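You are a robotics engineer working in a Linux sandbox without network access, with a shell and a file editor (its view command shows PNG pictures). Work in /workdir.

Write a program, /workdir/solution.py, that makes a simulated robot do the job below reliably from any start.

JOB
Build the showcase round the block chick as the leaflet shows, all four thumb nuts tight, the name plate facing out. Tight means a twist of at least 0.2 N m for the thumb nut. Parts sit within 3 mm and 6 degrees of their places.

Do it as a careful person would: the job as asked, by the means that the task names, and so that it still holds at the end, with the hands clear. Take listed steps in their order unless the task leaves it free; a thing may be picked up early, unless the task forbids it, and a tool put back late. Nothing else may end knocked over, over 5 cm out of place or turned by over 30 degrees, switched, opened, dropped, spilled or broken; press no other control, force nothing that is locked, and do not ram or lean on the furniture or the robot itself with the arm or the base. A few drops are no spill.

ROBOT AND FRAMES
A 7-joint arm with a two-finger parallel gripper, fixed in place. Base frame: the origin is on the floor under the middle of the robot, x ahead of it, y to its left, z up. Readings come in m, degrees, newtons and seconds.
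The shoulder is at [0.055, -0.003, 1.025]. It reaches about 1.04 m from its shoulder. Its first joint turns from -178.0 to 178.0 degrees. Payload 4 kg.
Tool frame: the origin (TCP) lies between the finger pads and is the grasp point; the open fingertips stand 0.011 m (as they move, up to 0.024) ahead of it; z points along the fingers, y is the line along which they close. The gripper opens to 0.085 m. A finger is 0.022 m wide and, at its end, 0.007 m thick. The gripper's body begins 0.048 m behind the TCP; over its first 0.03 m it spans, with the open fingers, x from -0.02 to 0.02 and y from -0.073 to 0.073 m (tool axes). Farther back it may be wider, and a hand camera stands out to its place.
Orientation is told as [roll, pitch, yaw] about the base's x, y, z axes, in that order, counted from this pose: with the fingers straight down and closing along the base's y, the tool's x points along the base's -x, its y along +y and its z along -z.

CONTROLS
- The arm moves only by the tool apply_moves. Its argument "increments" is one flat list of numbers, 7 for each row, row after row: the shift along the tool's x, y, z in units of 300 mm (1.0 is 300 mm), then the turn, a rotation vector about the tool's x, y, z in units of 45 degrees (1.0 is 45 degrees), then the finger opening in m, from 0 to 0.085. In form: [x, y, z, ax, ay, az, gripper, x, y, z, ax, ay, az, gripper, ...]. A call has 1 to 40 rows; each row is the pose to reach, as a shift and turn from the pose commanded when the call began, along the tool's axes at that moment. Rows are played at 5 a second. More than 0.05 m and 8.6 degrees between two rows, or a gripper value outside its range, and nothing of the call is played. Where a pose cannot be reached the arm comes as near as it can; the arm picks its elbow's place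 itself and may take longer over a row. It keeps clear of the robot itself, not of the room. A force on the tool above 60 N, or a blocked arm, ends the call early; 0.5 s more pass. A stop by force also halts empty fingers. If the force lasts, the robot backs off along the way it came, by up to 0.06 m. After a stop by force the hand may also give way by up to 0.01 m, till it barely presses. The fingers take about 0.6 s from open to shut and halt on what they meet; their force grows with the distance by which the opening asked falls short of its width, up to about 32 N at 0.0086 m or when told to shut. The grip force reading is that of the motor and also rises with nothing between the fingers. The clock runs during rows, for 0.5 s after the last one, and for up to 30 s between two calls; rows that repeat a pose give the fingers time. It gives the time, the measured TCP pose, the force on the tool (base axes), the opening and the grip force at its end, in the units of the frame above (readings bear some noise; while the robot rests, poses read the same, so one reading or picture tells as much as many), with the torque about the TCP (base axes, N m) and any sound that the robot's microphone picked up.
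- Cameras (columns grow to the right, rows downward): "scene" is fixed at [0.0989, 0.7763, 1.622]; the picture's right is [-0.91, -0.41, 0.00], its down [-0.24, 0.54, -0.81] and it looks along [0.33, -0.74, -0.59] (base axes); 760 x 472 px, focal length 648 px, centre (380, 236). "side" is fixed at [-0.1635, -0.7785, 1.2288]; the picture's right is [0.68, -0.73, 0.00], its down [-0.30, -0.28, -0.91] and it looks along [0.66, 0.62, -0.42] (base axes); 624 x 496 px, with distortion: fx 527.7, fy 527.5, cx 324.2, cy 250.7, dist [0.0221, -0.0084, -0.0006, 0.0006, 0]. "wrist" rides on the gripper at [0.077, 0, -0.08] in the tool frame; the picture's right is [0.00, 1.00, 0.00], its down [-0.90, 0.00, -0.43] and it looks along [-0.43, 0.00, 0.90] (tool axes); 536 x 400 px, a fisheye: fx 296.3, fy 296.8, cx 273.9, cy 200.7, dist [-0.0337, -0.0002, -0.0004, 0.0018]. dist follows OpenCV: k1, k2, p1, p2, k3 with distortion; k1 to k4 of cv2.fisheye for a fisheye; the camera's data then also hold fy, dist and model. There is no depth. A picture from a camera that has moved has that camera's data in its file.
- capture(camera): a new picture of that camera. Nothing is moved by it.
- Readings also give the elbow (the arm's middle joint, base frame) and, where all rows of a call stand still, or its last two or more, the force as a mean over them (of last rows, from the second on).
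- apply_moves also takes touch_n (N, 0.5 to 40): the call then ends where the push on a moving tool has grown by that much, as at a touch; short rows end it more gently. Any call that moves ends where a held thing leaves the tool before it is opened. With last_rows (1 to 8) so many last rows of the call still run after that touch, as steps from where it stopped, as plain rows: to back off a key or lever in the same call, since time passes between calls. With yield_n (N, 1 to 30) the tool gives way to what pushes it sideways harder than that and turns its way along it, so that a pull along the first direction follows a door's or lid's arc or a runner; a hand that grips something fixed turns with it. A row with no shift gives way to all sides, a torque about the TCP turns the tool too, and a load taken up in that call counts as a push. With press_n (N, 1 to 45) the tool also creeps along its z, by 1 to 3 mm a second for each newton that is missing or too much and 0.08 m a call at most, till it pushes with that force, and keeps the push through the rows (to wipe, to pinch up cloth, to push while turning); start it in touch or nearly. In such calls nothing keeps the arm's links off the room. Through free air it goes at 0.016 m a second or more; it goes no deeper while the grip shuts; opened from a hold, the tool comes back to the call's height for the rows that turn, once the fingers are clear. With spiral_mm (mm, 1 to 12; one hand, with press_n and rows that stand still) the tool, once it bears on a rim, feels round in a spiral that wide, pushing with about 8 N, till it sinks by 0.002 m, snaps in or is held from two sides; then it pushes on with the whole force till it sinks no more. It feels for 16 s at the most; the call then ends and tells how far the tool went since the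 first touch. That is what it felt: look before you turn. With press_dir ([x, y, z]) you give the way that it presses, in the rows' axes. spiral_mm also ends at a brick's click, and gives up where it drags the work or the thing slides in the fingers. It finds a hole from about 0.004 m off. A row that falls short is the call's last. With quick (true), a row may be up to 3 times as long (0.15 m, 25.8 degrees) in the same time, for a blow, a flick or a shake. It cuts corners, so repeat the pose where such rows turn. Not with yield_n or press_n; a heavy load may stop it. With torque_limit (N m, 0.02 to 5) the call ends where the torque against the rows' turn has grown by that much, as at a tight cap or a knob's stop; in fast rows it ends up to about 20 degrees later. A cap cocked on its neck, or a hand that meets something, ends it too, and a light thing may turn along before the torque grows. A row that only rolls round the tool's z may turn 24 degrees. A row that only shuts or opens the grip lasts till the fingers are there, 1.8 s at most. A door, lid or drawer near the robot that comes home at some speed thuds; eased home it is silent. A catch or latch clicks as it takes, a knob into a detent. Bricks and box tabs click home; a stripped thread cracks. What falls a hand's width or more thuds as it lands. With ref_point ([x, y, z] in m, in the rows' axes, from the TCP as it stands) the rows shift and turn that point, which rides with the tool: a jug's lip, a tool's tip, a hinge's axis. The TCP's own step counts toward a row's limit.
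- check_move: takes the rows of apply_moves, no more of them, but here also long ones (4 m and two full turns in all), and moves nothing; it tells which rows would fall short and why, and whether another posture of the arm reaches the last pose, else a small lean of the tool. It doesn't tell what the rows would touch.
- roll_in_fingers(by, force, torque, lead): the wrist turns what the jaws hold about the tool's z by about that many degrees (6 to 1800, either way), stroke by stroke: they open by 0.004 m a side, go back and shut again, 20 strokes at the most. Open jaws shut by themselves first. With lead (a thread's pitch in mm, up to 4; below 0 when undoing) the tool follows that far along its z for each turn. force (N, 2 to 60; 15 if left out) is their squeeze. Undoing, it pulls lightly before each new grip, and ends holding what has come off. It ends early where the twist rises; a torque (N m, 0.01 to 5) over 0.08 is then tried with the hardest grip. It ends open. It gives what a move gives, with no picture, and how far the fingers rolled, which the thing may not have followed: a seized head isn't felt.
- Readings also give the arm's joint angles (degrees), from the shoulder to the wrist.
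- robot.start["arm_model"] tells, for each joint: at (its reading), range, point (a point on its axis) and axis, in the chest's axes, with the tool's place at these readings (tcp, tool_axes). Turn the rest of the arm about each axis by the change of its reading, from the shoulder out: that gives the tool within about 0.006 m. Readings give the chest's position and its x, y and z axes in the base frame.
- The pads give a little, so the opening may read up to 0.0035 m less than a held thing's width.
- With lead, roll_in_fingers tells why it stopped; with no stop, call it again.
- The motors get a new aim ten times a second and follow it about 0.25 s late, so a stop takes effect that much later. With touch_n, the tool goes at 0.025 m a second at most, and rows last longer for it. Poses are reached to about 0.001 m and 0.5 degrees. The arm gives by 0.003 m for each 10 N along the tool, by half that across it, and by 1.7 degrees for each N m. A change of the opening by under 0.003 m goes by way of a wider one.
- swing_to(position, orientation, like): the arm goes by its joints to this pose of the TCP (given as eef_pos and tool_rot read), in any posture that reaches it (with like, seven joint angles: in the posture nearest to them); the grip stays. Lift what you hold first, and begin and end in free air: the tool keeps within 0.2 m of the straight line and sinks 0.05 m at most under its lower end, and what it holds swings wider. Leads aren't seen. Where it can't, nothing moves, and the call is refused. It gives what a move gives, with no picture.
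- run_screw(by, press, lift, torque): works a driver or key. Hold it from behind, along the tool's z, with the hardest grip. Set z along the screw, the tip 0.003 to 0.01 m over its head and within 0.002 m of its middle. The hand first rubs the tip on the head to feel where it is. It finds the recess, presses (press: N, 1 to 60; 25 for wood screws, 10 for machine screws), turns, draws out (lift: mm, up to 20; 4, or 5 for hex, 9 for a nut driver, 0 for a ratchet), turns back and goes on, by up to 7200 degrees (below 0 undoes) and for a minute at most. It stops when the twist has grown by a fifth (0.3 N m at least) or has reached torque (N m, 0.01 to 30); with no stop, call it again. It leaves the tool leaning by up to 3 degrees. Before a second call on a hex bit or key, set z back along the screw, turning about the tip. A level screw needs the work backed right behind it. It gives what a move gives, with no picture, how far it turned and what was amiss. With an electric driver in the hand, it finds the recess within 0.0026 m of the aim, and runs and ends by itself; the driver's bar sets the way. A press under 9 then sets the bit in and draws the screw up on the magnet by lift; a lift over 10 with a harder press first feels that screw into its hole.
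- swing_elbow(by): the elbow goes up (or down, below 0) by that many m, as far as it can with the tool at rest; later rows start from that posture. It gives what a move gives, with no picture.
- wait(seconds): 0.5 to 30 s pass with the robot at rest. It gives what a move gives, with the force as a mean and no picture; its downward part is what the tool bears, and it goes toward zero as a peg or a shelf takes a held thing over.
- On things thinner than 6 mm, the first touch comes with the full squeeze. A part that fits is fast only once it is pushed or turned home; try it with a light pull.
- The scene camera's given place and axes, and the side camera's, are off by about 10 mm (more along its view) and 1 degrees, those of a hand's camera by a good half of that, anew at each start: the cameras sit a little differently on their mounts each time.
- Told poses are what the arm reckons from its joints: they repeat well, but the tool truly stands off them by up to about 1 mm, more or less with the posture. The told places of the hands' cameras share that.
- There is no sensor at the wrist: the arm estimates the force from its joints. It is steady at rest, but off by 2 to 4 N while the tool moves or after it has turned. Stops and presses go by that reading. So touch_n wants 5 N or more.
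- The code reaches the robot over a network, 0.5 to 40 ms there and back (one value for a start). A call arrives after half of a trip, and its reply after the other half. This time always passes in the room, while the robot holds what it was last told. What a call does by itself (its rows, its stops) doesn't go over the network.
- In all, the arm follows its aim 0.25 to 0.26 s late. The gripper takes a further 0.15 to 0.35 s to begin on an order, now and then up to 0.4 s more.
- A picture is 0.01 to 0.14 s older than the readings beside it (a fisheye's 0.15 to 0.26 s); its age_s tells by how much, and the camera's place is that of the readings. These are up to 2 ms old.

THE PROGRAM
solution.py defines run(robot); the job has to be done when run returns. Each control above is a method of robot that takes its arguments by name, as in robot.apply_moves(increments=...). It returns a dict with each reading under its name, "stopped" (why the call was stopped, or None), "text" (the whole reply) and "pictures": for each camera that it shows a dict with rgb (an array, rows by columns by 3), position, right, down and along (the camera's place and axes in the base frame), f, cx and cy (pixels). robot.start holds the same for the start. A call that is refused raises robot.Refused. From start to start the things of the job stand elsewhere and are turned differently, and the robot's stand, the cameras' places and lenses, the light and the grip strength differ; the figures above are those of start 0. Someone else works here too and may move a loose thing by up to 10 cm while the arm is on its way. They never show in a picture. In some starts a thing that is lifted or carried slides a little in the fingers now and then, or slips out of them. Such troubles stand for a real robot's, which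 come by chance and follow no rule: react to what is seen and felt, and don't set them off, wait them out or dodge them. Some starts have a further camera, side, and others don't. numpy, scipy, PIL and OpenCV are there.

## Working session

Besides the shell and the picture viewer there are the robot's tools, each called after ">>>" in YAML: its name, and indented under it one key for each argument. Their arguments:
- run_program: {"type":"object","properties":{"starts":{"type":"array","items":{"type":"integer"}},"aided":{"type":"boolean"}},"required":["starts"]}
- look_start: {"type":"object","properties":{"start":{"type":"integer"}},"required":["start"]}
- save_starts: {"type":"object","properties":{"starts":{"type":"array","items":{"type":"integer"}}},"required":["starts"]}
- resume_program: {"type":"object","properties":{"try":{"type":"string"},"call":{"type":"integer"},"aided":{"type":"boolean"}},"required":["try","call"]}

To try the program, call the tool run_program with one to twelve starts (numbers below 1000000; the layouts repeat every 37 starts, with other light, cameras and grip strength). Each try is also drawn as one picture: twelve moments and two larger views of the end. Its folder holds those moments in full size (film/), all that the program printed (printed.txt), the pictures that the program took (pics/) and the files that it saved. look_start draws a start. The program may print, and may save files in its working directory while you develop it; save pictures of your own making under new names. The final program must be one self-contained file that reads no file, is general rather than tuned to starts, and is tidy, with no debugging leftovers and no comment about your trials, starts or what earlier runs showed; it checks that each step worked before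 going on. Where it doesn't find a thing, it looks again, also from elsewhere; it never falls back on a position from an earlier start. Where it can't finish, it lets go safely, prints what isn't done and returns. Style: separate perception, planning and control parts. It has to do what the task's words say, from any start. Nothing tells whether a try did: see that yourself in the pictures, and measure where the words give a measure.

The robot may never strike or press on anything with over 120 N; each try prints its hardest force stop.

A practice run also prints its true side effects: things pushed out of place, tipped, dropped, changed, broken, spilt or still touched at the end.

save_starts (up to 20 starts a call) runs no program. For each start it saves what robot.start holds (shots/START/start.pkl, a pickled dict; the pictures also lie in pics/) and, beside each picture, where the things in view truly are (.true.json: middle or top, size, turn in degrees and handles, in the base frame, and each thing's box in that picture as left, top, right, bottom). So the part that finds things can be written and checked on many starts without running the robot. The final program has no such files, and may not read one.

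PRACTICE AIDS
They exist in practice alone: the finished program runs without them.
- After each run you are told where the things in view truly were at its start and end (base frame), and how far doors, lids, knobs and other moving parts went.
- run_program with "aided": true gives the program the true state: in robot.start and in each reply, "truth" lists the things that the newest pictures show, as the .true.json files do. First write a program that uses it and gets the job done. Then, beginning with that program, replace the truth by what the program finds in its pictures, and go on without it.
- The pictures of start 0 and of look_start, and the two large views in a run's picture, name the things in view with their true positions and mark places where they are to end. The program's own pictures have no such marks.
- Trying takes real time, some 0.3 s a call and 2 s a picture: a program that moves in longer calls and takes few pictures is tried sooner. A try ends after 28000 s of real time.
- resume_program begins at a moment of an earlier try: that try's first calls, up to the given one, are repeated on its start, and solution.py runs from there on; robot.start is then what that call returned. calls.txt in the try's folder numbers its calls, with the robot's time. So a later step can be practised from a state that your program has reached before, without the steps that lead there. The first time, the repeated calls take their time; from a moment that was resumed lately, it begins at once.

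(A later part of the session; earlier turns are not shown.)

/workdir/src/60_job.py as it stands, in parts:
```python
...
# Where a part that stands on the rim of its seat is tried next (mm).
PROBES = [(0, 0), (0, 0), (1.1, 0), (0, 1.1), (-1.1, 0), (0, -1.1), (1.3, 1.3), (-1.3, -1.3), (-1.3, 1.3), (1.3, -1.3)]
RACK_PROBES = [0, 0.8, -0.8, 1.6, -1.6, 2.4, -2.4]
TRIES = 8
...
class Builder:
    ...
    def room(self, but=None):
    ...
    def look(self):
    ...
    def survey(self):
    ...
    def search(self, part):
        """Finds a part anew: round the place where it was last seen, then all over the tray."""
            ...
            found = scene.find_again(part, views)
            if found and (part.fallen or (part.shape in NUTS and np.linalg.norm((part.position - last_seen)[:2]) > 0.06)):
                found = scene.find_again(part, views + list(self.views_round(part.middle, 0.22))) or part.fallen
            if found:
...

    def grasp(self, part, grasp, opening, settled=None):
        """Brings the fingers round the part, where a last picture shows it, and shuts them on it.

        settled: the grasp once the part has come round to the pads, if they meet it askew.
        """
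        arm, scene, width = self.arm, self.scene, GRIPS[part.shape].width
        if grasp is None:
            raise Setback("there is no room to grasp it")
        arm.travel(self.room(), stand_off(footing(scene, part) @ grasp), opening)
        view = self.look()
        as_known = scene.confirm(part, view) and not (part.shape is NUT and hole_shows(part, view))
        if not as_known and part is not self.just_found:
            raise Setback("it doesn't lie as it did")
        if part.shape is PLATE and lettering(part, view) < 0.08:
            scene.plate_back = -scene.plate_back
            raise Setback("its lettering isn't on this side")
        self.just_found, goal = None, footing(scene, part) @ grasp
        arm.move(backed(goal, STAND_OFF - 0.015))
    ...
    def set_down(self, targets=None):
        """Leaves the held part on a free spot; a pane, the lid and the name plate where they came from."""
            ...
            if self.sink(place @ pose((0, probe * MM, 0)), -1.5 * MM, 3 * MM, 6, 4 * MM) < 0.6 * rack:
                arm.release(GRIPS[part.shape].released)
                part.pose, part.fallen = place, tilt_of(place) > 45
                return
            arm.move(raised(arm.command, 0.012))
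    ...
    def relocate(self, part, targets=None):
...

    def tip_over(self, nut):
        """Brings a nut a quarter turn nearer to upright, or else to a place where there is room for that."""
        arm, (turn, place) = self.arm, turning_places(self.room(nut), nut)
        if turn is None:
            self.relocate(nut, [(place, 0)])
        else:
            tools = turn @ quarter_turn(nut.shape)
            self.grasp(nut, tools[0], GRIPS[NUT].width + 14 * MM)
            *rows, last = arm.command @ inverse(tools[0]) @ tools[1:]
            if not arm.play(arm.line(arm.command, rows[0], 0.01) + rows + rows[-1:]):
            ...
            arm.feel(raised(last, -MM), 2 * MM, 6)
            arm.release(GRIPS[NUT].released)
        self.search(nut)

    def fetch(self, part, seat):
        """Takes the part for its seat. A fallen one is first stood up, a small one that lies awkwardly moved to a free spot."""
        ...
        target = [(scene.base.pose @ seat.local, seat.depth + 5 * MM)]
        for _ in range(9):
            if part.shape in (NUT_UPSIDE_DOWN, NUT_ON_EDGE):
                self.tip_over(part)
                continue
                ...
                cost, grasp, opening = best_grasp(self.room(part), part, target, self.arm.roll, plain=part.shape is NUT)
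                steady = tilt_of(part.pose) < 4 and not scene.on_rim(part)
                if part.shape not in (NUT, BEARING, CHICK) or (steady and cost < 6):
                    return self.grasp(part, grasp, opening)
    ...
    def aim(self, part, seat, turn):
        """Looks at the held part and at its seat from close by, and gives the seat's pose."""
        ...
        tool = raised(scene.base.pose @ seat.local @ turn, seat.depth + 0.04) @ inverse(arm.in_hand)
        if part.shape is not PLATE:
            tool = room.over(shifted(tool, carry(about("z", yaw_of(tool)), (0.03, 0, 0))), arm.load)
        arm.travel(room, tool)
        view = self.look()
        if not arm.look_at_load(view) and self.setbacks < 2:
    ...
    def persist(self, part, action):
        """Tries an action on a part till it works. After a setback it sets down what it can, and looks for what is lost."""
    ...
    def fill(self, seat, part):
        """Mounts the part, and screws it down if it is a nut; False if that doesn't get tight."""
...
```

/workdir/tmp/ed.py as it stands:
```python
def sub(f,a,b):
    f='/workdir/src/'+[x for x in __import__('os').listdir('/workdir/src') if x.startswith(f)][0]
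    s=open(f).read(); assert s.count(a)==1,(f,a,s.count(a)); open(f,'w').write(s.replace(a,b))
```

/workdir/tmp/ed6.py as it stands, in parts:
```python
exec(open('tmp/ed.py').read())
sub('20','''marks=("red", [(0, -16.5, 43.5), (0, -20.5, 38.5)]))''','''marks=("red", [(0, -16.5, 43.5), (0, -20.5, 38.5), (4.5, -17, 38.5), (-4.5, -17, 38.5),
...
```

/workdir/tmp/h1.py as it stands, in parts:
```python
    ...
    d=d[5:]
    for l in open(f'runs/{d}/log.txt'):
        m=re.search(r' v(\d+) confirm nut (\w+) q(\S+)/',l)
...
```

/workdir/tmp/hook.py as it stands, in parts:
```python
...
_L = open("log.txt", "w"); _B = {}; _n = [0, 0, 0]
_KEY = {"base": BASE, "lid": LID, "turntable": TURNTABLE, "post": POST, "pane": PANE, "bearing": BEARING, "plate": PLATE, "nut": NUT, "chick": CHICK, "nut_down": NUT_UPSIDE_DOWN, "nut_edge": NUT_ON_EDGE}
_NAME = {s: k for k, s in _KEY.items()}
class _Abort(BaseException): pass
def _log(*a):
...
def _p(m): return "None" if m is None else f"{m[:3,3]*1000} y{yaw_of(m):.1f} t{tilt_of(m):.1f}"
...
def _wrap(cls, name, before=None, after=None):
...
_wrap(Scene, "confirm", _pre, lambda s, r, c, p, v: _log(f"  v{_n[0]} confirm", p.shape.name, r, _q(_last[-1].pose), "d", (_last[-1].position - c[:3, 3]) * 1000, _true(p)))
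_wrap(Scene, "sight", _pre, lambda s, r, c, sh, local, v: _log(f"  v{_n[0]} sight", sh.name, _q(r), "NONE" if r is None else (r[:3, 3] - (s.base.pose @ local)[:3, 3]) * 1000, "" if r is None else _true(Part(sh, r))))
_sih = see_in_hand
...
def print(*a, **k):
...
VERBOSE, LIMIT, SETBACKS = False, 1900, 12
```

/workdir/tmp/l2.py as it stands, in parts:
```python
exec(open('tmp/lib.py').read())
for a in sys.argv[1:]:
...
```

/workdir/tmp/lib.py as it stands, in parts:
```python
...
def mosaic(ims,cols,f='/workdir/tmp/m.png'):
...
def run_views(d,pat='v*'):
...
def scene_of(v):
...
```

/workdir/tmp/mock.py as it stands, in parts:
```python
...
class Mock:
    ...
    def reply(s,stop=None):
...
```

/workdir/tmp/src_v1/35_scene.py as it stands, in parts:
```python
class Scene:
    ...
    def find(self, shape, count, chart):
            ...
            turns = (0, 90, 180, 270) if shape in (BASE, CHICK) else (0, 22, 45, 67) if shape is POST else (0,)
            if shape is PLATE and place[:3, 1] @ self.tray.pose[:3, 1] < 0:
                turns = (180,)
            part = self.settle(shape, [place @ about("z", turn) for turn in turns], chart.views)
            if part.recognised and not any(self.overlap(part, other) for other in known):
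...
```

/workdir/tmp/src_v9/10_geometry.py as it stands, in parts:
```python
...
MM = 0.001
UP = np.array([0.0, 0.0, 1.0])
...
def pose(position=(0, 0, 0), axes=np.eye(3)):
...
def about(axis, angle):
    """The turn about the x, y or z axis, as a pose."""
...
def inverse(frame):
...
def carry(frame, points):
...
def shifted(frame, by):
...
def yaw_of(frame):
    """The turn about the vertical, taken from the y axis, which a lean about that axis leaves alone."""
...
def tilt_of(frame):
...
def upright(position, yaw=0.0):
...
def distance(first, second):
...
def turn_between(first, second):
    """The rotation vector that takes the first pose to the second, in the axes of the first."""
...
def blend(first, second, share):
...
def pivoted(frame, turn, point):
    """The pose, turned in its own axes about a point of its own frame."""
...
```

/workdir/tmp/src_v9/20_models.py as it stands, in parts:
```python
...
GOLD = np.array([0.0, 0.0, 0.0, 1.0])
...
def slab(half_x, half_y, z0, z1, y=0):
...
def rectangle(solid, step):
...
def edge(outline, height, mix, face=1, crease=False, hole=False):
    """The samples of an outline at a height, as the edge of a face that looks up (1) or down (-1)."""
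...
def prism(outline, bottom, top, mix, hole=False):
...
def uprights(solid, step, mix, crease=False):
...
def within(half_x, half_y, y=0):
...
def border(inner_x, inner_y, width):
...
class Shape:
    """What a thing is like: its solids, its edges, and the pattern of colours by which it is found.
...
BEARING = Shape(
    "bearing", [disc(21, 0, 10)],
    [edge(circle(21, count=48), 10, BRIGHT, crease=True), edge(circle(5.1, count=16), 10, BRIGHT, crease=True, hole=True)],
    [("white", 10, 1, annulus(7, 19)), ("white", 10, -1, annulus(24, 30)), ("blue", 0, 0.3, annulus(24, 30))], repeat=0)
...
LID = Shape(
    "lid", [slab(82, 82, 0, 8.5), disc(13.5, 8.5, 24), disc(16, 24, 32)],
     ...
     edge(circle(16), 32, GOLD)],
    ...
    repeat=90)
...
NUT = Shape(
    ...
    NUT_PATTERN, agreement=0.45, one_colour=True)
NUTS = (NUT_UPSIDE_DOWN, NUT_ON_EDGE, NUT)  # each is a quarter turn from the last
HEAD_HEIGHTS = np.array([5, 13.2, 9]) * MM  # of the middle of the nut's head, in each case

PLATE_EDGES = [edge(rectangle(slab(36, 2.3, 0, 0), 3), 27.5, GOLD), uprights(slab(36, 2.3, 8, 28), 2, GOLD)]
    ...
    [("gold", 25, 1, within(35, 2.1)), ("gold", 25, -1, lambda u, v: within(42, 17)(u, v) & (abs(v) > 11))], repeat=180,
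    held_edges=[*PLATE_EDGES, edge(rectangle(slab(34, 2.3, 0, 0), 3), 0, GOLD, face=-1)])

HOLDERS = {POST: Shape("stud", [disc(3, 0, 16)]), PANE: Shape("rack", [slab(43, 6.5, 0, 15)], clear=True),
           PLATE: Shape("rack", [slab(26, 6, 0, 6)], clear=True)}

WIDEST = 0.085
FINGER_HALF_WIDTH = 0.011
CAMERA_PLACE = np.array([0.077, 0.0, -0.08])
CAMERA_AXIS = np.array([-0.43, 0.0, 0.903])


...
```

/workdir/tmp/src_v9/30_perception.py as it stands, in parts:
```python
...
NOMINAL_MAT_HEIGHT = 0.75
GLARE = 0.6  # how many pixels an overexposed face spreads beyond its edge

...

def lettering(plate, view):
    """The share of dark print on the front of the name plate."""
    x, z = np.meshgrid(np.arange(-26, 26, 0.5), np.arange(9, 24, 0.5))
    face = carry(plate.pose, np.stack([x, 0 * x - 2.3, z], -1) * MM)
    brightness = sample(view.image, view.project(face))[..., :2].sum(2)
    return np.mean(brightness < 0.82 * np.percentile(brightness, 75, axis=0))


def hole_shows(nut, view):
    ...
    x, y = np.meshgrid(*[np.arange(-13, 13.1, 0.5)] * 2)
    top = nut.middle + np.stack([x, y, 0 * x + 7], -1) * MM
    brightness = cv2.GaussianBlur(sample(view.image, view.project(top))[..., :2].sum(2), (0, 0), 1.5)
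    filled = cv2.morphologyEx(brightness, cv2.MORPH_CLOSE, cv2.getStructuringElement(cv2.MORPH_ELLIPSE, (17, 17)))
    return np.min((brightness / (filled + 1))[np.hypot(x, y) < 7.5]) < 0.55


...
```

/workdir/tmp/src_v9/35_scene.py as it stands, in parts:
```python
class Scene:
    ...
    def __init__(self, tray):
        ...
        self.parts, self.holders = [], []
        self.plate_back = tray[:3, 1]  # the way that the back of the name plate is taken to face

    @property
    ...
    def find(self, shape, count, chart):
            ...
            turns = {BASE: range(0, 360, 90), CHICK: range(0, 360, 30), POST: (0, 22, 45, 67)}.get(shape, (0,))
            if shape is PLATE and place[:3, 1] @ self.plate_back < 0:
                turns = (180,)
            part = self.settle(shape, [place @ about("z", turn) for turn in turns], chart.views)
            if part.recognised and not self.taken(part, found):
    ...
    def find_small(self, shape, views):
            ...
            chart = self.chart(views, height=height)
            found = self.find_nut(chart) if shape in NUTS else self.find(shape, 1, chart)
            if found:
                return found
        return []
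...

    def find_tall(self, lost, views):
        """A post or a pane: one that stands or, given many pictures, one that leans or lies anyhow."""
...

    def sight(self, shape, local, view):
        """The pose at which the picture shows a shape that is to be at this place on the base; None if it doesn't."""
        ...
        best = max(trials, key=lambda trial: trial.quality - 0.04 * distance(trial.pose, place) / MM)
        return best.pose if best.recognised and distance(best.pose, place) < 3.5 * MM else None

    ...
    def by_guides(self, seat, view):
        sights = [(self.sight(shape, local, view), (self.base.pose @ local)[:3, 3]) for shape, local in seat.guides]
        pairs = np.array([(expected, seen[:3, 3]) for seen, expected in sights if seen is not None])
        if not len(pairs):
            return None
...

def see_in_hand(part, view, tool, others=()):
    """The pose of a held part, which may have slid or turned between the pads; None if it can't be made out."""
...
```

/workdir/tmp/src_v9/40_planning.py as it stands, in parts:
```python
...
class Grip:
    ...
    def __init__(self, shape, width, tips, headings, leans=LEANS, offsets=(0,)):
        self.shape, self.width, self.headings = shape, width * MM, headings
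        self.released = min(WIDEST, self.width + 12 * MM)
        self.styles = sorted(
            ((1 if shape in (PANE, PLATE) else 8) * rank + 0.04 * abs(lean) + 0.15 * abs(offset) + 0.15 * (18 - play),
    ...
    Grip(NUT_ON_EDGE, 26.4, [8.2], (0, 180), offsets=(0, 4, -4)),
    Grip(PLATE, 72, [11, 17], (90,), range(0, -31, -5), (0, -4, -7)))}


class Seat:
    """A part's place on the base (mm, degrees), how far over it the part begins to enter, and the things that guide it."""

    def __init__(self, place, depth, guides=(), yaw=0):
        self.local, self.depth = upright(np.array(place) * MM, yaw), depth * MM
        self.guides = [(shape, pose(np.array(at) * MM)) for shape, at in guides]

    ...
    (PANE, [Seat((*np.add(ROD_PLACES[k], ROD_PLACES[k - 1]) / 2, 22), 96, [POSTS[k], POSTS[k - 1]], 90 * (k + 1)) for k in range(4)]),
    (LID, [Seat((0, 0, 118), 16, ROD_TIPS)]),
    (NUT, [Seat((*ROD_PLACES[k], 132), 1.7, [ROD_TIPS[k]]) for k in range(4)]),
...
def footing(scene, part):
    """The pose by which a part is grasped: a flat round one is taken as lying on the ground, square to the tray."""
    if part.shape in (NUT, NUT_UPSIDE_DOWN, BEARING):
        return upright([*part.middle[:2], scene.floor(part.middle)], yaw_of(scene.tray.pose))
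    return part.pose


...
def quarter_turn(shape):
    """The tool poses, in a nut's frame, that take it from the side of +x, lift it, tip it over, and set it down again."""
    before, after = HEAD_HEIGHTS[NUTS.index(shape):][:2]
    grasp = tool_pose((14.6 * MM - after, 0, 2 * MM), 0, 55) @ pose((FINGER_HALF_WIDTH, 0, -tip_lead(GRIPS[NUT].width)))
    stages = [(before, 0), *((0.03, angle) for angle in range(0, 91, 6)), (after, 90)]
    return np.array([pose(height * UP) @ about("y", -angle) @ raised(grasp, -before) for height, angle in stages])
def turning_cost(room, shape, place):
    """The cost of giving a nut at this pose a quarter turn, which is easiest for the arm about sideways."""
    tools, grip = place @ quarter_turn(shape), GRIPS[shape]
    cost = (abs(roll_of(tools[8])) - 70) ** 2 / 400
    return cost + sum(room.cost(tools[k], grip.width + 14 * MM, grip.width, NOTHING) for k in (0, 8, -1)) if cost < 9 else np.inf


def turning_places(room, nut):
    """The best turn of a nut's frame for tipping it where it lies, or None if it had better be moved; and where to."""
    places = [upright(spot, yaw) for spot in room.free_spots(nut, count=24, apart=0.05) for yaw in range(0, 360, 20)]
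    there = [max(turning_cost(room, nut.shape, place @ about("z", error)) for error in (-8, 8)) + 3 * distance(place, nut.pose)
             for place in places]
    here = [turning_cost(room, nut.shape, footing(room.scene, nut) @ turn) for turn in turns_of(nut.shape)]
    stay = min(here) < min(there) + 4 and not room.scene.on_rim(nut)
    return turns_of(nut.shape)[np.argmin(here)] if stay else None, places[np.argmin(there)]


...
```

```bash
cd /workdir && export OMP_NUM_THREADS=1; cat tmp/x_slip.py; cat > tmp/p1.py <<'E'
exec(open('tmp/lib.py').read())
import re
ims=[]
for d in sorted(glob.glob('runs/030_start*')+glob.glob('runs/019_start*')):
    m=re.findall(r'v(\d+) confirm name plate',open(d+'/log.txt').read())
    if not m: continue
    v=run_views(d[5:],f'v{int(m[-1]):03d}*')[0]; sc=scene_of(v); p=sc.all(PLATE)[0]; sc.confirm(p,v)
    x,z=np.meshgrid(np.arange(-40,40,0.25),np.arange(32,-4,-0.25))
    im=sample(v.image,v.project(carry(p.pose,np.stack([x,0*x-2.3,z],-1)*MM)),cv2.INTER_CUBIC)[...,:3]
    im=np.clip(im,0,255).astype(np.uint8)[:,:,::-1].copy(); cv2.putText(im,f'{d[-3:]} {lettering(p,v):.2f}',(2,12),0,0.45,(255,0,255),1); ims.append(im)
mosaic(ims,4)
E
python3 tmp/p1.py
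```

```text
# ---- experiment: let parts go on the way, like the natural slips
import random
SETBACKS, LIMIT = 16, 720
_S = {"due": None}
_play = Arm.play
def _splay(self, poses, **o):
    if _S["due"] and self.part and not o and len(poses) > 12:
        k, tilt = _S["due"]; _S["due"] = None; part = self.part
        poses = [p for a, b in zip([self.command, *poses], poses) for p in steps(a, b, 0.049, 8.5)]
        k = min(k, len(poses) - 5)
        if tilt:
            poses = poses[:8] + [poses[7] @ about("y", 8 * j) for j in range(1, 8)]; k = len(poses) - 3
        rows = [(carry(inverse(self.command), p[:3, 3]), turn_between(self.command, p), 0.0 if j < k - 1 else min(WIDEST, self.opening + 0.012)) for j, p in enumerate(poses[:k + 3])]
        before = part.pose; self.let_be(); self.grip = rows[-1][2]; self.send(rows, poses[len(rows) - 1])
        part.pose = blend(before, self.tool @ self.in_hand, 0.25); _log("DROP", part.shape.name, k, _p(self.tool @ self.in_hand))
        raise Slip("forced")
    return _play(self, poses, **o)
Arm.play = _splay
def _dbuild(self):
    self.survey(); sc, arm = self.scene, self.arm
    rnd = random.Random(int(abs(sc.base.position[0] * 1e6)))
    def give_up(part, e):
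        _log("RESULT failed", part.shape.name, e); self.lost.clear(); _S["due"] = None
        if arm.part: arm.release(0.06)
    nuts = sc.all(NUT); rnd.shuffle(nuts); flips = 0
    def shake(part):
        self.fetch(part, LEAFLET[0][1][0])
        if _S["due"]: arm.travel(self.room(part), self.room(part).over(shifted(arm.command, (sc.tray.position - part.position) * (.5, .5, 0)), arm.load) @ about("z", 45))
        self.set_down()
    for n in range(4):
        if arm.reply["time_s"] > 330: break
        part = nuts[n]; _S["due"] = (9, 1)
        try: self.persist(part, lambda: shake(part)); self.search(part); _log("RESULT", _NAME[part.shape], _true(part))
        except (Unfinished, Setback) as e: give_up(part, e); sc.parts.remove(part)
    for shape, seats in LEAFLET[:3]:
        part = sc.all(shape)[0]; _S["due"] = (rnd.randint(7, 15), 0)
        try: self.fill(seats[0], part); _log("RESULT in", shape.name)
        except (Unfinished, Setback) as e: give_up(part, e); break
    part = sc.all(LID)[0]; _S["due"] = (rnd.randint(7, 10), 0)
    def lid():
        self.grasp(part, *best_grasp(self.room(part), part, [(part.pose, 0)], arm.roll)[1:])
        arm.travel(self.room(part), self.room(part).over(shifted(arm.command, (sc.base.position - part.position) * (.6, .6, 0)), arm.load) @ about("z", 45))
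        _log("RESULT lid held"); raise _Abort("end")
    try: self.persist(part, lid)
    except (Unfinished, Setback) as e: give_up(part, e)
Builder.build = _dbuild
```

View /workdir/tmp/m.png

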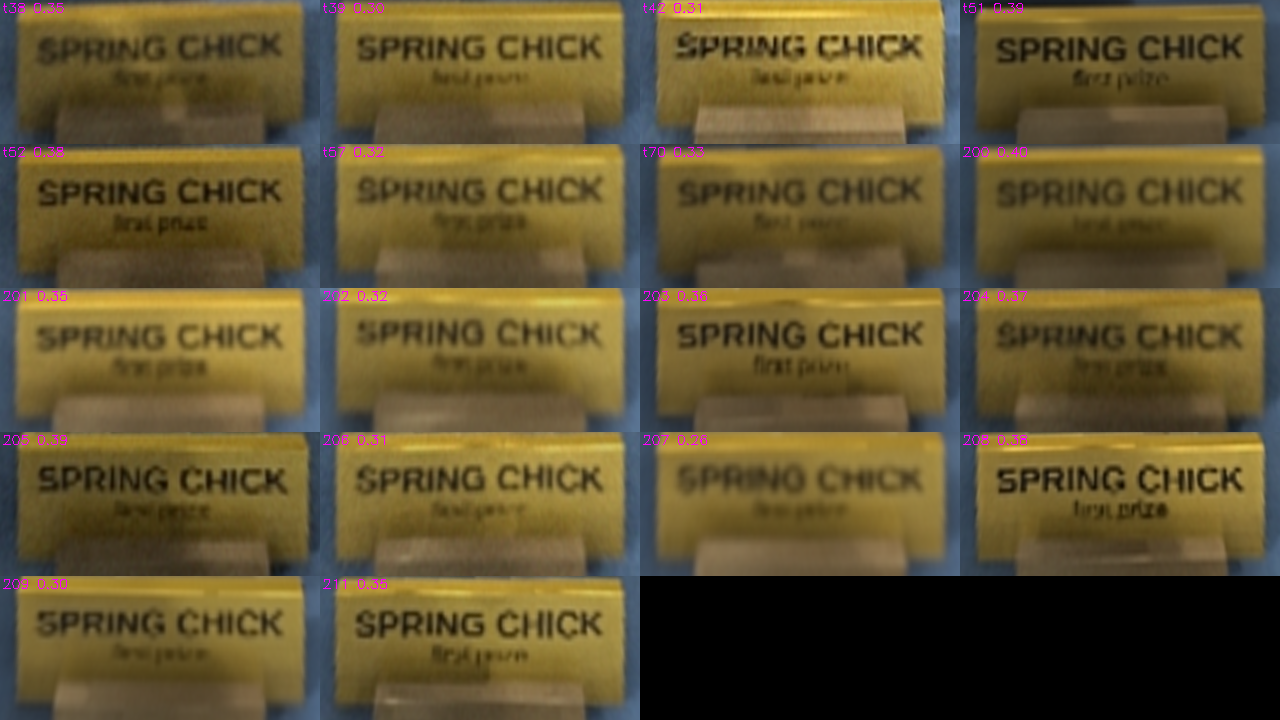

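```bash
cd /workdir && cat > tmp/ed7.py <<'E'
exec(open('tmp/ed.py').read())
# ---- lid
sub('60', '''PROBES = [(0, 0), (0, 0), (1.1, 0), (0, 1.1), (-1.1, 0), (0, -1.1), (1.3, 1.3), (-1.3, -1.3), (-1.3, 1.3), (1.3, -1.3)]
''', '''PROBES = [(0, 0), (0, 0), (1.1, 0), (0, 1.1), (-1.1, 0), (0, -1.1), (1.3, 1.3), (-1.3, -1.3), (-1.3, 1.3), (1.3, -1.3),
          (2.5, 0), (0, 2.5), (-2.5, 0), (0, -2.5)]
''')
sub('60', '''        if part.shape is not PLATE:
            tool = room.over(shifted(tool, carry(about("z", yaw_of(tool)), (0.03, 0, 0))), arm.load)
''', '''        if part.shape is not PLATE:
            back = 0.03 + 2 * MM * tilt_of(tool @ DOWN) * (part.shape is LID)  # the lid hides more as the hand leans
            tool = room.over(shifted(tool, carry(about("z", yaw_of(tool)), (back, 0, 0))), arm.load)
''')
sub('40', '''    """A part's place on the base (mm, degrees), how far over it the part begins to enter, and the things that guide it."""

    def __init__(self, place, depth, guides=(), yaw=0):
        self.local, self.depth = upright(np.array(place) * MM, yaw), depth * MM
''', '''    """A part's place on the base (mm, degrees), and how far over it the part begins to enter.

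    guides: the things that lead it in. leeway: how far from their places on the base they may be seen.
    """

    def __init__(self, place, depth, guides=(), yaw=0, leeway=3.5):
        self.local, self.depth, self.leeway = upright(np.array(place) * MM, yaw), depth * MM, leeway * MM
''')
sub('40', 'Seat((0, 0, 118), 16, ROD_TIPS)', 'Seat((0, 0, 118), 16, ROD_TIPS, leeway=2)')
sub('35', 'def sight(self, shape, local, view):', 'def sight(self, shape, local, view, leeway=3.5 * MM):')
sub('35', 'distance(best.pose, place) < 3.5 * MM else None', 'distance(best.pose, place) < leeway else None')
sub('35', '''        sights = [(self.sight(shape, local, view), (self.base.pose @ local)[:3, 3]) for shape, local in seat.guides]
        pairs = np.array([(expected, seen[:3, 3]) for seen, expected in sights if seen is not None])
''', '''        sights = [(self.base.pose @ local, self.sight(shape, local, view, seat.leeway)) for shape, local in seat.guides]
        pairs = np.array([(expected[:3, 3], seen[:3, 3]) for expected, seen in sights if seen is not None])
''')
# ---- plate
sub('20', '''NUTS = (NUT_UPSIDE_DOWN, NUT_ON_EDGE, NUT)  # each is a quarter turn from the last
HEAD_HEIGHTS = np.array([5, 13.2, 9]) * MM  # of the middle of the nut's head, in each case
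''', '''NUTS = (NUT, NUT_UPSIDE_DOWN, NUT_ON_EDGE)
''')
sub('20', '''edge(rectangle(slab(34, 2.3, 0, 0), 3), 0, GOLD, face=-1)])
''', '''edge(rectangle(slab(34, 2.3, 0, 0), 3), 0, GOLD, face=-1)])
PLATE_UPSIDE_DOWN = Shape(  # its lettering faces +x
    "name plate", [slab(2, 36, 0, 28)],
    [edge(rectangle(slab(2.3, 36, 0, 0), 3), 27.5, GOLD), uprights(slab(2.3, 36, 8, 28), 2, GOLD)])
PLATE_LYING = Shape(  # its top faces +x
    "name plate", [slab(14, 36, 0, 4)], [prism(rectangle(slab(14, 36, 0, 0), 3), 0, 4, GOLD)],
    [("gold", 4, 1, within(12, 34)), ("gold", 4, -1, border(18, 40, 6))])
PLATES = (PLATE, PLATE_UPSIDE_DOWN, PLATE_LYING)
FACE_UP = pose((-14 * MM, 0, 2 * MM)) @ about("y", 90) @ about("z", -90)  # the plate's own frame, as it lies
''')
sub('30', '''def lettering(plate, view):
    """The share of dark print on the front of the name plate."""
    x, z = np.meshgrid(np.arange(-26, 26, 0.5), np.arange(9, 24, 0.5))
    face = carry(plate.pose, np.stack([x, 0 * x - 2.3, z], -1) * MM)
    brightness = sample(view.image, view.project(face))[..., :2].sum(2)
    return np.mean(brightness < 0.82 * np.percentile(brightness, 75, axis=0))
''', '''def dark_spots(view, grid):
    """By what share each point of a half-millimetre grid is darker than what is round it."""
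    brightness = cv2.GaussianBlur(sample(view.image, view.project(grid))[..., :2].sum(2), (0, 0), 1.5)
    filled = cv2.morphologyEx(brightness, cv2.MORPH_CLOSE, cv2.getStructuringElement(cv2.MORPH_ELLIPSE, (17, 17)))
    return 1 - brightness / (filled + 1)


def lettering(place, view):
    """How dark the print is where a name plate at this pose has its title, in the upper half of its front."""
    x, z = np.meshgrid(np.arange(-33, 33, 0.5), np.arange(13, 27, 0.5))
    return dark_spots(view, carry(place, np.stack([x, 0 * x - 2.3, z], -1) * MM))[abs(z - 20) < 3].mean()
''')
sub('30', '''    top = nut.middle + np.stack([x, y, 0 * x + 7], -1) * MM
    brightness = cv2.GaussianBlur(sample(view.image, view.project(top))[..., :2].sum(2), (0, 0), 1.5)
    filled = cv2.morphologyEx(brightness, cv2.MORPH_CLOSE, cv2.getStructuringElement(cv2.MORPH_ELLIPSE, (17, 17)))
    return np.min((brightness / (filled + 1))[np.hypot(x, y) < 7.5]) < 0.55
''', '''    return dark_spots(view, nut.middle + np.stack([x, y, 0 * x + 7], -1) * MM)[np.hypot(x, y) < 7.5].max() > 0.45
''')
sub('35', '''        self.plate_back = tray[:3, 1]  # the way that the back of the name plate is taken to face
''', '')
sub('35', '''            if shape is PLATE and place[:3, 1] @ self.plate_back < 0:
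                turns = (180,)
''', '''            if shape is PLATE and place[:3, 1] @ self.tray.pose[:3, 1] < 0:
                turns = (180,)  # till it is read, it is taken to face the tray's front
''')
sub('35', '''            found = self.find_nut(chart) if shape in NUTS else self.find(shape, 1, chart)
            if found:
''', '''            if shape in NUTS:
                found = self.find_nut(chart)
            elif shape in PLATES:
                found = self.find_plate(chart)
            else:
                found = self.find(shape, 1, chart)
            if found:
''')
sub('35', '''    def find_tall(self, lost, views):''', '''    def find_plate(self, chart):
        """The name plate, which may have fallen flat; its title then tells where its top is, if it lies face up."""
        lying = self.find(PLATE_LYING, 1, chart)
        for plate in lying:
            near = near_views(chart.views, plate.pose)[:3]
            plate.pose = max((plate.pose, plate.pose @ about("z", 180)),
                             key=lambda place: sum(lettering(place @ FACE_UP, view) for view in near))
        return sorted(lying + self.find(PLATE, 1, chart), key=lambda plate: -plate.quality)

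    def find_tall(self, lost, views):''')
sub('40', '''    Grip(PLATE, 72, [11, 17], (90,), range(0, -31, -5), (0, -4, -7)))}
''', '''    Grip(PLATE, 72, [11, 17], (90,), range(0, -31, -5), (0, -4, -7)),
    Grip(PLATE_UPSIDE_DOWN, 72, [11], (0, 180)),
    Grip(PLATE_LYING, 72, [1.2], (0, 180), offsets=(0, 6, -6, 12, -12)))}

# What is to be tipped over: the height of its middle before and after that, and of the fingertips (mm).
TIPPING = {NUT_UPSIDE_DOWN: (5, 13.2, 2), NUT_ON_EDGE: (13.2, 9, 2),
           PLATE_UPSIDE_DOWN: (14, 2, 1.2), PLATE_LYING: (2, 14, 1.2)}
''')
sub('40', '''        self.released = min(WIDEST, self.width + 12 * MM)
''', '''        self.released, self.wide = (min(WIDEST, self.width + play * MM) for play in (12, 14))
''')
sub('40', '''    """The pose by which a part is grasped: a flat round one is taken as lying on the ground, square to the tray."""
    if part.shape in (NUT, NUT_UPSIDE_DOWN, BEARING):
        return upright([*part.middle[:2], scene.floor(part.middle)], yaw_of(scene.tray.pose))
    return part.pose
''', '''    """The pose by which a part is grasped: a flat one is taken as lying on the ground, square to the tray if round."""
    if part.shape in (NUT, NUT_UPSIDE_DOWN, BEARING, PLATE_LYING):
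        heading = yaw_of(part.pose if part.shape.repeat else scene.tray.pose)
        return upright([*part.middle[:2], scene.floor(part.middle)], heading)
    return part.pose
''')
sub('40', '''    """The tool poses, in a nut's frame, that take it from the side of +x, lift it, tip it over, and set it down again."""
    before, after = HEAD_HEIGHTS[NUTS.index(shape):][:2]
    grasp = tool_pose((14.6 * MM - after, 0, 2 * MM), 0, 55) @ pose((FINGER_HALF_WIDTH, 0, -tip_lead(GRIPS[NUT].width)))
''', '''    """The tool poses, in a part's frame, that take it from the side of +x, lift it, tip it over, and set it down."""
    before, after, tips = np.multiply(TIPPING[shape], MM)
    lowest_corner = (2 * FINGER_HALF_WIDTH * np.cos(np.radians(55)) + tips - after, 0, tips)
    grasp = tool_pose(lowest_corner, 0, 55) @ pose((FINGER_HALF_WIDTH, 0, -tip_lead(GRIPS[shape].width)))
''')
sub('40', '''    """The cost of giving a nut at this pose a quarter turn,''', '''    """The cost of giving a part at this pose a quarter turn,''')
sub('40', '''room.cost(tools[k], grip.width + 14 * MM, grip.width, NOTHING)''', '''room.cost(tools[k], grip.wide, grip.width, NOTHING)''')
sub('40', '''def turning_places(room, nut):
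    """The best turn of a nut's frame for tipping it where it lies, or None if it had better be moved; and where to."""
    places = [upright(spot, yaw) for spot in room.free_spots(nut, count=24, apart=0.05) for yaw in range(0, 360, 20)]
    there = [max(turning_cost(room, nut.shape, place @ about("z", error)) for error in (-8, 8)) + 3 * distance(place, nut.pose)
             for place in places]
    here = [turning_cost(room, nut.shape, footing(room.scene, nut) @ turn) for turn in turns_of(nut.shape)]
    stay = min(here) < min(there) + 4 and not room.scene.on_rim(nut)
    return turns_of(nut.shape)[np.argmin(here)] if stay else None, places[np.argmin(there)]
''', '''def turning_places(room, part):
    """The best turn of a part's frame for tipping it where it lies, or None if it had better be moved; and where to."""
    shape, scene = part.shape, room.scene
    places = [upright(spot, yaw) for spot in room.free_spots(part, count=24, apart=0.05) for yaw in range(0, 360, 20)]
    there = [max(turning_cost(room, shape, place @ about("z", error)) for error in (-8, 8)) + 3 * distance(place, part.pose)
             for place in places]
    here = [turning_cost(room, shape, footing(scene, part) @ turn) for turn in turns_of(shape)]
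    stay = min(here) < min(there) + 4 and not scene.on_rim(part) and (shape in NUTS or scene.lies_flat(part))
    return turns_of(shape)[np.argmin(here)] if stay else None, places[np.argmin(there)]
''')
sub('60', '''            if found and (part.fallen or (part.shape in NUTS and np.linalg.norm((part.position - last_seen)[:2]) > 0.06)):
''', '''            far_off = np.linalg.norm((part.position - last_seen)[:2]) > 0.06
            if found and (part.fallen or (far_off and part.shape in NUTS + PLATES)):
''')
sub('60', '''    def grasp(self, part, grasp, opening, settled=None):
        """Brings the fingers round the part, where a last picture shows it, and shuts them on it.

        settled: the grasp once the part has come round to the pads, if they meet it askew.
        """
        arm, scene, width = self.arm, self.scene, GRIPS[part.shape].width
        if grasp is None:
            raise Setback("there is no room to grasp it")
        arm.travel(self.room(), stand_off(footing(scene, part) @ grasp), opening)
        view = self.look()
        as_known = scene.confirm(part, view) and not (part.shape is NUT and hole_shows(part, view))
        if not as_known and part is not self.just_found:
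            raise Setback("it doesn't lie as it did")
        if part.shape is PLATE and lettering(part, view) < 0.08:
            scene.plate_back = -scene.plate_back
            raise Setback("its lettering isn't on this side")
        self.just_found, goal''', '''    def approach(self, part, grasp, opening):
        """Takes the hand to just short of a grasp, and gives a picture from there that shows the part as it is known."""
        if grasp is None:
            raise Setback("there is no room to grasp it")
        self.arm.travel(self.room(), stand_off(footing(self.scene, part) @ grasp), opening)
        view = self.look()
        as_known = self.scene.confirm(part, view) and not (part.shape is NUT and hole_shows(part, view))
        if not as_known and part is not self.just_found:
            raise Setback("it doesn't lie as it did")
        return view

    def grasp(self, part, grasp, opening, settled=None):
        """Brings the fingers round the part, where a last picture shows it, and shuts them on it.

        settled: the grasp once the part has come round to the pads, if they meet it askew.
        """
        arm, scene, width = self.arm, self.scene, GRIPS[part.shape].width
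        self.approach(part, grasp, opening)
        self.just_found, goal''')
sub('60', '''    def tip_over(self, nut):
        """Brings a nut a quarter turn nearer to upright, or else to a place where there is room for that."""
        arm, (turn, place) = self.arm, turning_places(self.room(nut), nut)
        if turn is None:
            self.relocate(nut, [(place, 0)])
        else:
            tools = turn @ quarter_turn(nut.shape)
            self.grasp(nut, tools[0], GRIPS[NUT].width + 14 * MM)
''', '''    def tip_over(self, part):
        """Brings a nut or the name plate a quarter turn nearer to upright, or else to where there is room for that."""
        arm, (turn, place) = self.arm, turning_places(self.room(part), part)
        if turn is None:
            self.relocate(part, [(place, 0)])
        else:
            tools = turn @ quarter_turn(part.shape)
            self.grasp(part, tools[0], GRIPS[part.shape].wide)
''')
sub('60', '''            arm.release(GRIPS[NUT].released)
        self.search(nut)
''', '''            arm.release(GRIPS[part.shape].released)
        self.search(part)
''')
sub('60', '''            if part.shape in (NUT_UPSIDE_DOWN, NUT_ON_EDGE):
''', '''            if part.shape in TIPPING:
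''')
sub('60', '''        for _ in range(9):
            if part.shape in TIPPING''', '''        for _ in range(12):
            if part.shape in TIPPING''')
sub('60', '''                steady = tilt_of(part.pose) < 4 and not scene.on_rim(part)
''', '''                if part.shape is PLATE and not read_plate(part, self.approach(part, grasp, opening)):
                    continue
                steady = tilt_of(part.pose) < 4 and not scene.on_rim(part)
''')
sub('35', '''def see_in_hand(part, view, tool, others=()):''', '''def read_plate(plate, view):
    """Whether the side of the name plate that is taken for its front has the title at the top; if not, its pose is corrected."""
    on_its_head = pivoted(plate.pose, about("y", 180), PLATE.height / 2 * UP)
    upper, lower = (lettering(place, view) for place in (plate.pose, on_its_head))
    if max(upper, lower) < LEGIBLE:
        plate.pose = plate.pose @ about("z", 180)
    elif lower > upper and plate.has_fallen:
        plate.shape, plate.pose = PLATE_UPSIDE_DOWN, plate.pose @ about("z", -90)
    else:
        return True
    return False


def see_in_hand(part, view, tool, others=()):''')
sub('35', ' and plate.has_fallen', '')
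sub('30', '''GLARE = 0.6''', '''LEGIBLE = 0.05  # the least darkness of print
GLARE = 0.6''')
E
python3 tmp/ed7.py && sed -i 's/"nut_edge": NUT_ON_EDGE}/"nut_edge": NUT_ON_EDGE, "plate_lying": PLATE_LYING, "plate_down": PLATE_UPSIDE_DOWN}/; s/lambda s, r, c, sh, local, v: _log/lambda s, r, c, sh, local, v, *a: _log/' tmp/hook.py && grep -n "^NAMES" tmp/lib.py && cat > tmp/p1.py <<'E'
exec(open('tmp/lib.py').read())
import re
for d in sorted(glob.glob('runs/030_start*')+glob.glob('runs/019_start*')):
    m=re.findall(r'v(\d+) confirm name plate',open(d+'/log.txt').read())
    if not m: continue
    v=run_views(d[5:],f'v{int(m[-1]):03d}*')[0]; sc=scene_of(v); p=sc.all(PLATE)[0]; sc.confirm(p,v)
    print(d[-3:],'%.3f %.3f'%(lettering(p.pose,v),lettering(pivoted(p.pose,about('y',180),0.014*UP),v)),end=' | ')
E
OMP_NUM_THREADS=1 python3 tmp/p1.py
```

```text
39:NAMES=dict(base=BASE,lid=LID,turntable=TURNTABLE,post=POST,pane=PANE,bearing=BEARING,plate=PLATE,nut=NUT,chick=CHICK,nut_down=NUT_UPSIDE_DOWN,nut_edge=NUT_ON_EDGE)
t38 0.203 0.060 | t39 0.216 0.020 | t42 0.254 0.055 | t51 0.260 0.111 | t52 0.248 0.053 | t57 0.201 0.039 | t70 0.202 0.059 | 200 0.202 0.060 | 201 0.200 0.066 | 202 0.183 0.068 | 203 0.241 0.066 | 204 0.219 0.050 | 205 0.241 0.062 | 206 0.217 0.062 | 207 0.192 0.052 | 208 0.257 0.033 | 209 0.218 0.046 | 211 0.237 0.070 | 
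```

```bash
cd /workdir && sed -i 's/^LEGIBLE = 0.05 /LEGIBLE = 0.12 /' src/30_perception.py && sed -i 's/nut_edge=NUT_ON_EDGE)/nut_edge=NUT_ON_EDGE,plate_lying=PLATE_LYING,plate_down=PLATE_UPSIDE_DOWN)/' tmp/lib.py && grep -n "LEGIBLE" src/*.py && cat > tmp/x_plate.py <<'E'


# ---- experiment: let the name plate go on the way, like the natural slips, and mount it
import random
SETBACKS, LIMIT = 10, 420
_S = {"due": None}
_play = Arm.play
def _splay(self, poses, **o):
    if _S["due"] and self.part and not o and len(poses) > 8:
        k = _S["due"]; _S["due"] = None; part = self.part
        poses = [p for a, b in zip([self.command, *poses], poses) for p in steps(a, b, 0.049, 8.5)]
        k = min(k, len(poses) - 3)
        rows = [(carry(inverse(self.command), p[:3, 3]), turn_between(self.command, p), 0.0 if j < k - 1 else WIDEST) for j, p in enumerate(poses[:k + 3])]
        before = part.pose; self.let_be(); self.grip = rows[-1][2]; self.send(rows, poses[len(rows) - 1])
        part.pose = blend(before, self.tool @ self.in_hand, 0.25); _log("DROP", part.shape.name, k, _p(self.tool @ self.in_hand))
        raise Slip("forced")
    return _play(self, poses, **o)
Arm.play = _splay
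_rp = read_plate
def read_plate(plate, view):
    a, b = lettering(plate.pose, view), lettering(pivoted(plate.pose, about("y", 180), 0.014 * UP), view)
    r = _rp(plate, view); _log(f"  v{_n[0]} READ {a:.2f} {b:.2f}", r, _NAME[plate.shape]); return r
_wrap(Builder, "tip_over", lambda b, p: globals().update(VERBOSE=True), lambda *a: globals().update(VERBOSE=False))
_wrap(Builder, "search", lambda b, p: globals().update(VERBOSE=False))
def _dbuild(self):
    self.survey(); sc, arm = self.scene, self.arm
    rnd = random.Random(int(abs(sc.base.position[0] * 1e6)))
    part, seat = sc.all(PLATE)[0], LEAFLET[-1][1][0]
    def fetch_and_leave():
        self.fetch(part, seat)
        if _S["due"]: self.aim(part, seat, np.eye(4))
        self.set_down()
    _S["due"] = rnd.randint(6, 14)
    self.persist(part, fetch_and_leave); _log("RESULT stood up")
    if arm.reply["time_s"] < 200: _S["due"] = rnd.randint(6, 12)
    self.fill(seat, part); _log("RESULT in")
    raise _Abort("end")
Builder.build = _dbuild
E
tmp/build.sh tmp/x_plate.py && cat tmp/mock.py | head -50 | cut -c1-200
```

```text
src/30_perception.py:7:LEGIBLE = 0.12  # the least darkness of print
src/35_scene.py:292:    if max(upper, lower) < LEGIBLE:
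2421 solution.py
exec(open('tmp/t10.py').read().split("if __name__")[0])
class Mock:
    class Refused(Exception): pass
    def __init__(s,n):
        s.start=start(n); s.T=pose(s.start['eef_pos'],Rotation.from_euler('xyz',s.start['tool_rot'],degrees=True).as_matrix())@DOWN
        s.o=0.085; s.t=0; s.roll=roll_of(s.T); s.W={}; s.calls=0; s.pics=0; s.worst=0; s.span=0; s.nut=False
    def reply(s,stop=None):
        return dict(eef_pos=s.T[:3,3].round(4),tool_rot=Rotation.from_matrix((s.T@DOWN)[:3,:3]).as_euler('xyz',degrees=True).round(1),opening=s.o,stopped=stop,**{'joint angles':[0]*6+[s.roll*0.7]})
    def warn(s,k,v): s.W.setdefault(k,v)
    def apply_moves(s,increments,**kw):
        R=np.array(increments).reshape(-1,7); assert 1<=len(R)<=40; T0=s.T; s.calls+=1; s.t+=0.5; sc=s.b.scene; arm=s.b.arm
        tgt=getattr(s.b,'tgt',None); room=Room(sc,[t for t in sc.without(tgt) if not (tgt and tgt.shape is t.shape and distance(t.pose,tgt.pose)<0.012)])
        for r in R:
            T=T0@pose(r[:3]*0.3,Rotation.from_rotvec(r[3:6]*45,degrees=True).as_matrix()); d=distance(T,s.T); tv=turn_between(s.T,T); a=np.linalg.norm(tv)
            assert d<0.05 and (a<8.6 or (d<1e-9 and abs(tv[2])<24 and np.hypot(*tv[:2])<1e-6)),(d,tv); assert 0<=r[6]<=0.085
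            s.t+=max(0.2,a/60,d/0.025 if 'touch_n' in kw else 0); s.roll+=wrap(roll_of(T)-s.roll); s.T=T; s.worst=max(s.worst,abs(s.roll)); abs(s.roll)>185 and s.warn('roll',(s.calls,[f.function for f
            if not in_reach(T) and not 0.728<sp<0.7325: s.warn('reach '+(tgt.shape.name if tgt else ''),round(sp,3))
            w=GRIPS[tgt.shape].width if tgt else 0; o=max(r[6],w); s.t+=0.5*(abs(o-s.o)>1e-3 and d+a==0); s.o=o
            if sc.calibrated and tgt and d>0 and room.crowding(T,round(o,4),round(o,4))==np.inf: s.warn('hit '+tgt.shape.name,(s.calls,(carry(inverse(sc.tray.pose),T[:3,3])*1000).round().tolist()))
        return s.reply()
    def roll_in_fingers(s,**kw): s.t+=28; s.o=0.039; s.T=raised(s.T,-0.0008); return s.reply('the twist')
def go(n):
    m=Mock(n); b=Builder(m); m.b=b; true=truescene(n)
    def look(): m.pics+=1
    b.look=look; sc=b.scene
    def cal(v): sc.tray=true.tray; sc.calibrated=True
    sc.calibrate=cal; sc.recalibrate=lambda v:0
    def stock(v):
        sc.parts=true.parts
        for k in range(2):
            p=Part(NUT,sc.tray.pose@pose([0.2,-0.08-0.04*k,0])); p.pose=upright(Room(sc,sc.things).free_spots(p)[0],yaw_of(sc.tray.pose)); sc.parts.append(p)
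    sc.take_stock=stock; sc.confirm=lambda p,v:True; globals()['see_in_hand']=lambda p,v,t,*a:p.pose; sc.sight=lambda sh,l,v:sc.base.pose@l; sc.find_again=lambda p,v:True
    g=b.grasp
    def grasp(p,*a): b.tgt=p; g(p,*a)
    b.grasp=grasp; globals()['lettering']=lambda *a:1
    t0=time.process_time(); b.build(); b.withdraw()
    print(n,'t',round(m.t),'calls',m.calls,'pics',m.pics,'roll',round(m.worst),'span',round(m.span,4),m.W,flush=True)
for n in [int(a) for a in sys.argv[1:]]: go(n)
```

```bash
cd /workdir && export OMP_NUM_THREADS=1 && cat > tmp/p2.py <<'E'
exec(open('tmp/lib.py').read())
import re
d=sys.argv[1]; m=re.findall(r'v(\d+) confirm name plate',open('runs/'+d+'/log.txt').read())
v=run_views(d,f'v{int(m[-1]):03d}*')[0]; sc=scene_of(v); p=sc.all(PLATE)[0]; home=p.pose
print(read_plate(p,v))
for sh in (PLATE_LYING,PLATE_UPSIDE_DOWN):
  for yaw in (0,90,200):
    p.shape,p.pose=sh,sc.tray.pose@upright((0.2,0.03,0),yaw); room=Room(sc,sc.without(p)); t=time.time()
    turn,place=turning_places(room,p); g=best_grasp(room,p,[(place,0)],0)
    print(yaw,turn is not None,carry(inverse(sc.tray.pose),place[:3,3])*1000,turning_cost(room,sh,place),'grasp',round(g[0],2),'%.1fs'%(time.time()-t))
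T=quarter_turn(PLATE_LYING)
for k in (0,-1): print(carry(T[k],hand_corners(0.072,0.072)[0])[:,2].min()*1000)
print(quarter_turn(NUT_ON_EDGE)[0][:3,3]*1000)
E
python3 tmp/p2.py 030_start200; python3 tmp/p2.py 030_start203
```

```text
True
0 False [255. -96.   0.] 0.7146737482024553 grasp 0.33 0.8s
90 False [255. -96.   0.] 0.7146737482024553 grasp 0.56 0.8s
200 False [255. -96.   0.] 0.7146737482024553 grasp 0.51 0.9s
0 False [240. -81.   0.] 0.6901231024986054 grasp 0.34 1.0s
90 False [240. -81.   0.] 0.6901231024986054 grasp 0.57 1.0s
200 False [240. -81.   0.] 0.6901231024986054 grasp 0.5 1.0s
1.1999999999999962
1.1999999999999926
[18.49  0.   24.44]
True
0 False [285. -51.   0.] 0.1759058145493417 grasp 0.37 1.2s
90 False [285. -51.   0.] 0.1759058145493417 grasp 0.61 1.1s
200 False [285. -51.   0.] 0.1759058145493417 grasp 0.46 1.1s
0 False [240. -81.   0.] 0.08989855724438855 grasp 0.38 1.1s
90 False [240. -81.   0.] 0.08989855724438855 grasp 0.61 1.1s
200 False [240. -81.   0.] 0.08989855724438855 grasp 0.45 1.1s
1.1999999999999962
1.1999999999999926
[18.49  0.   24.44]
```

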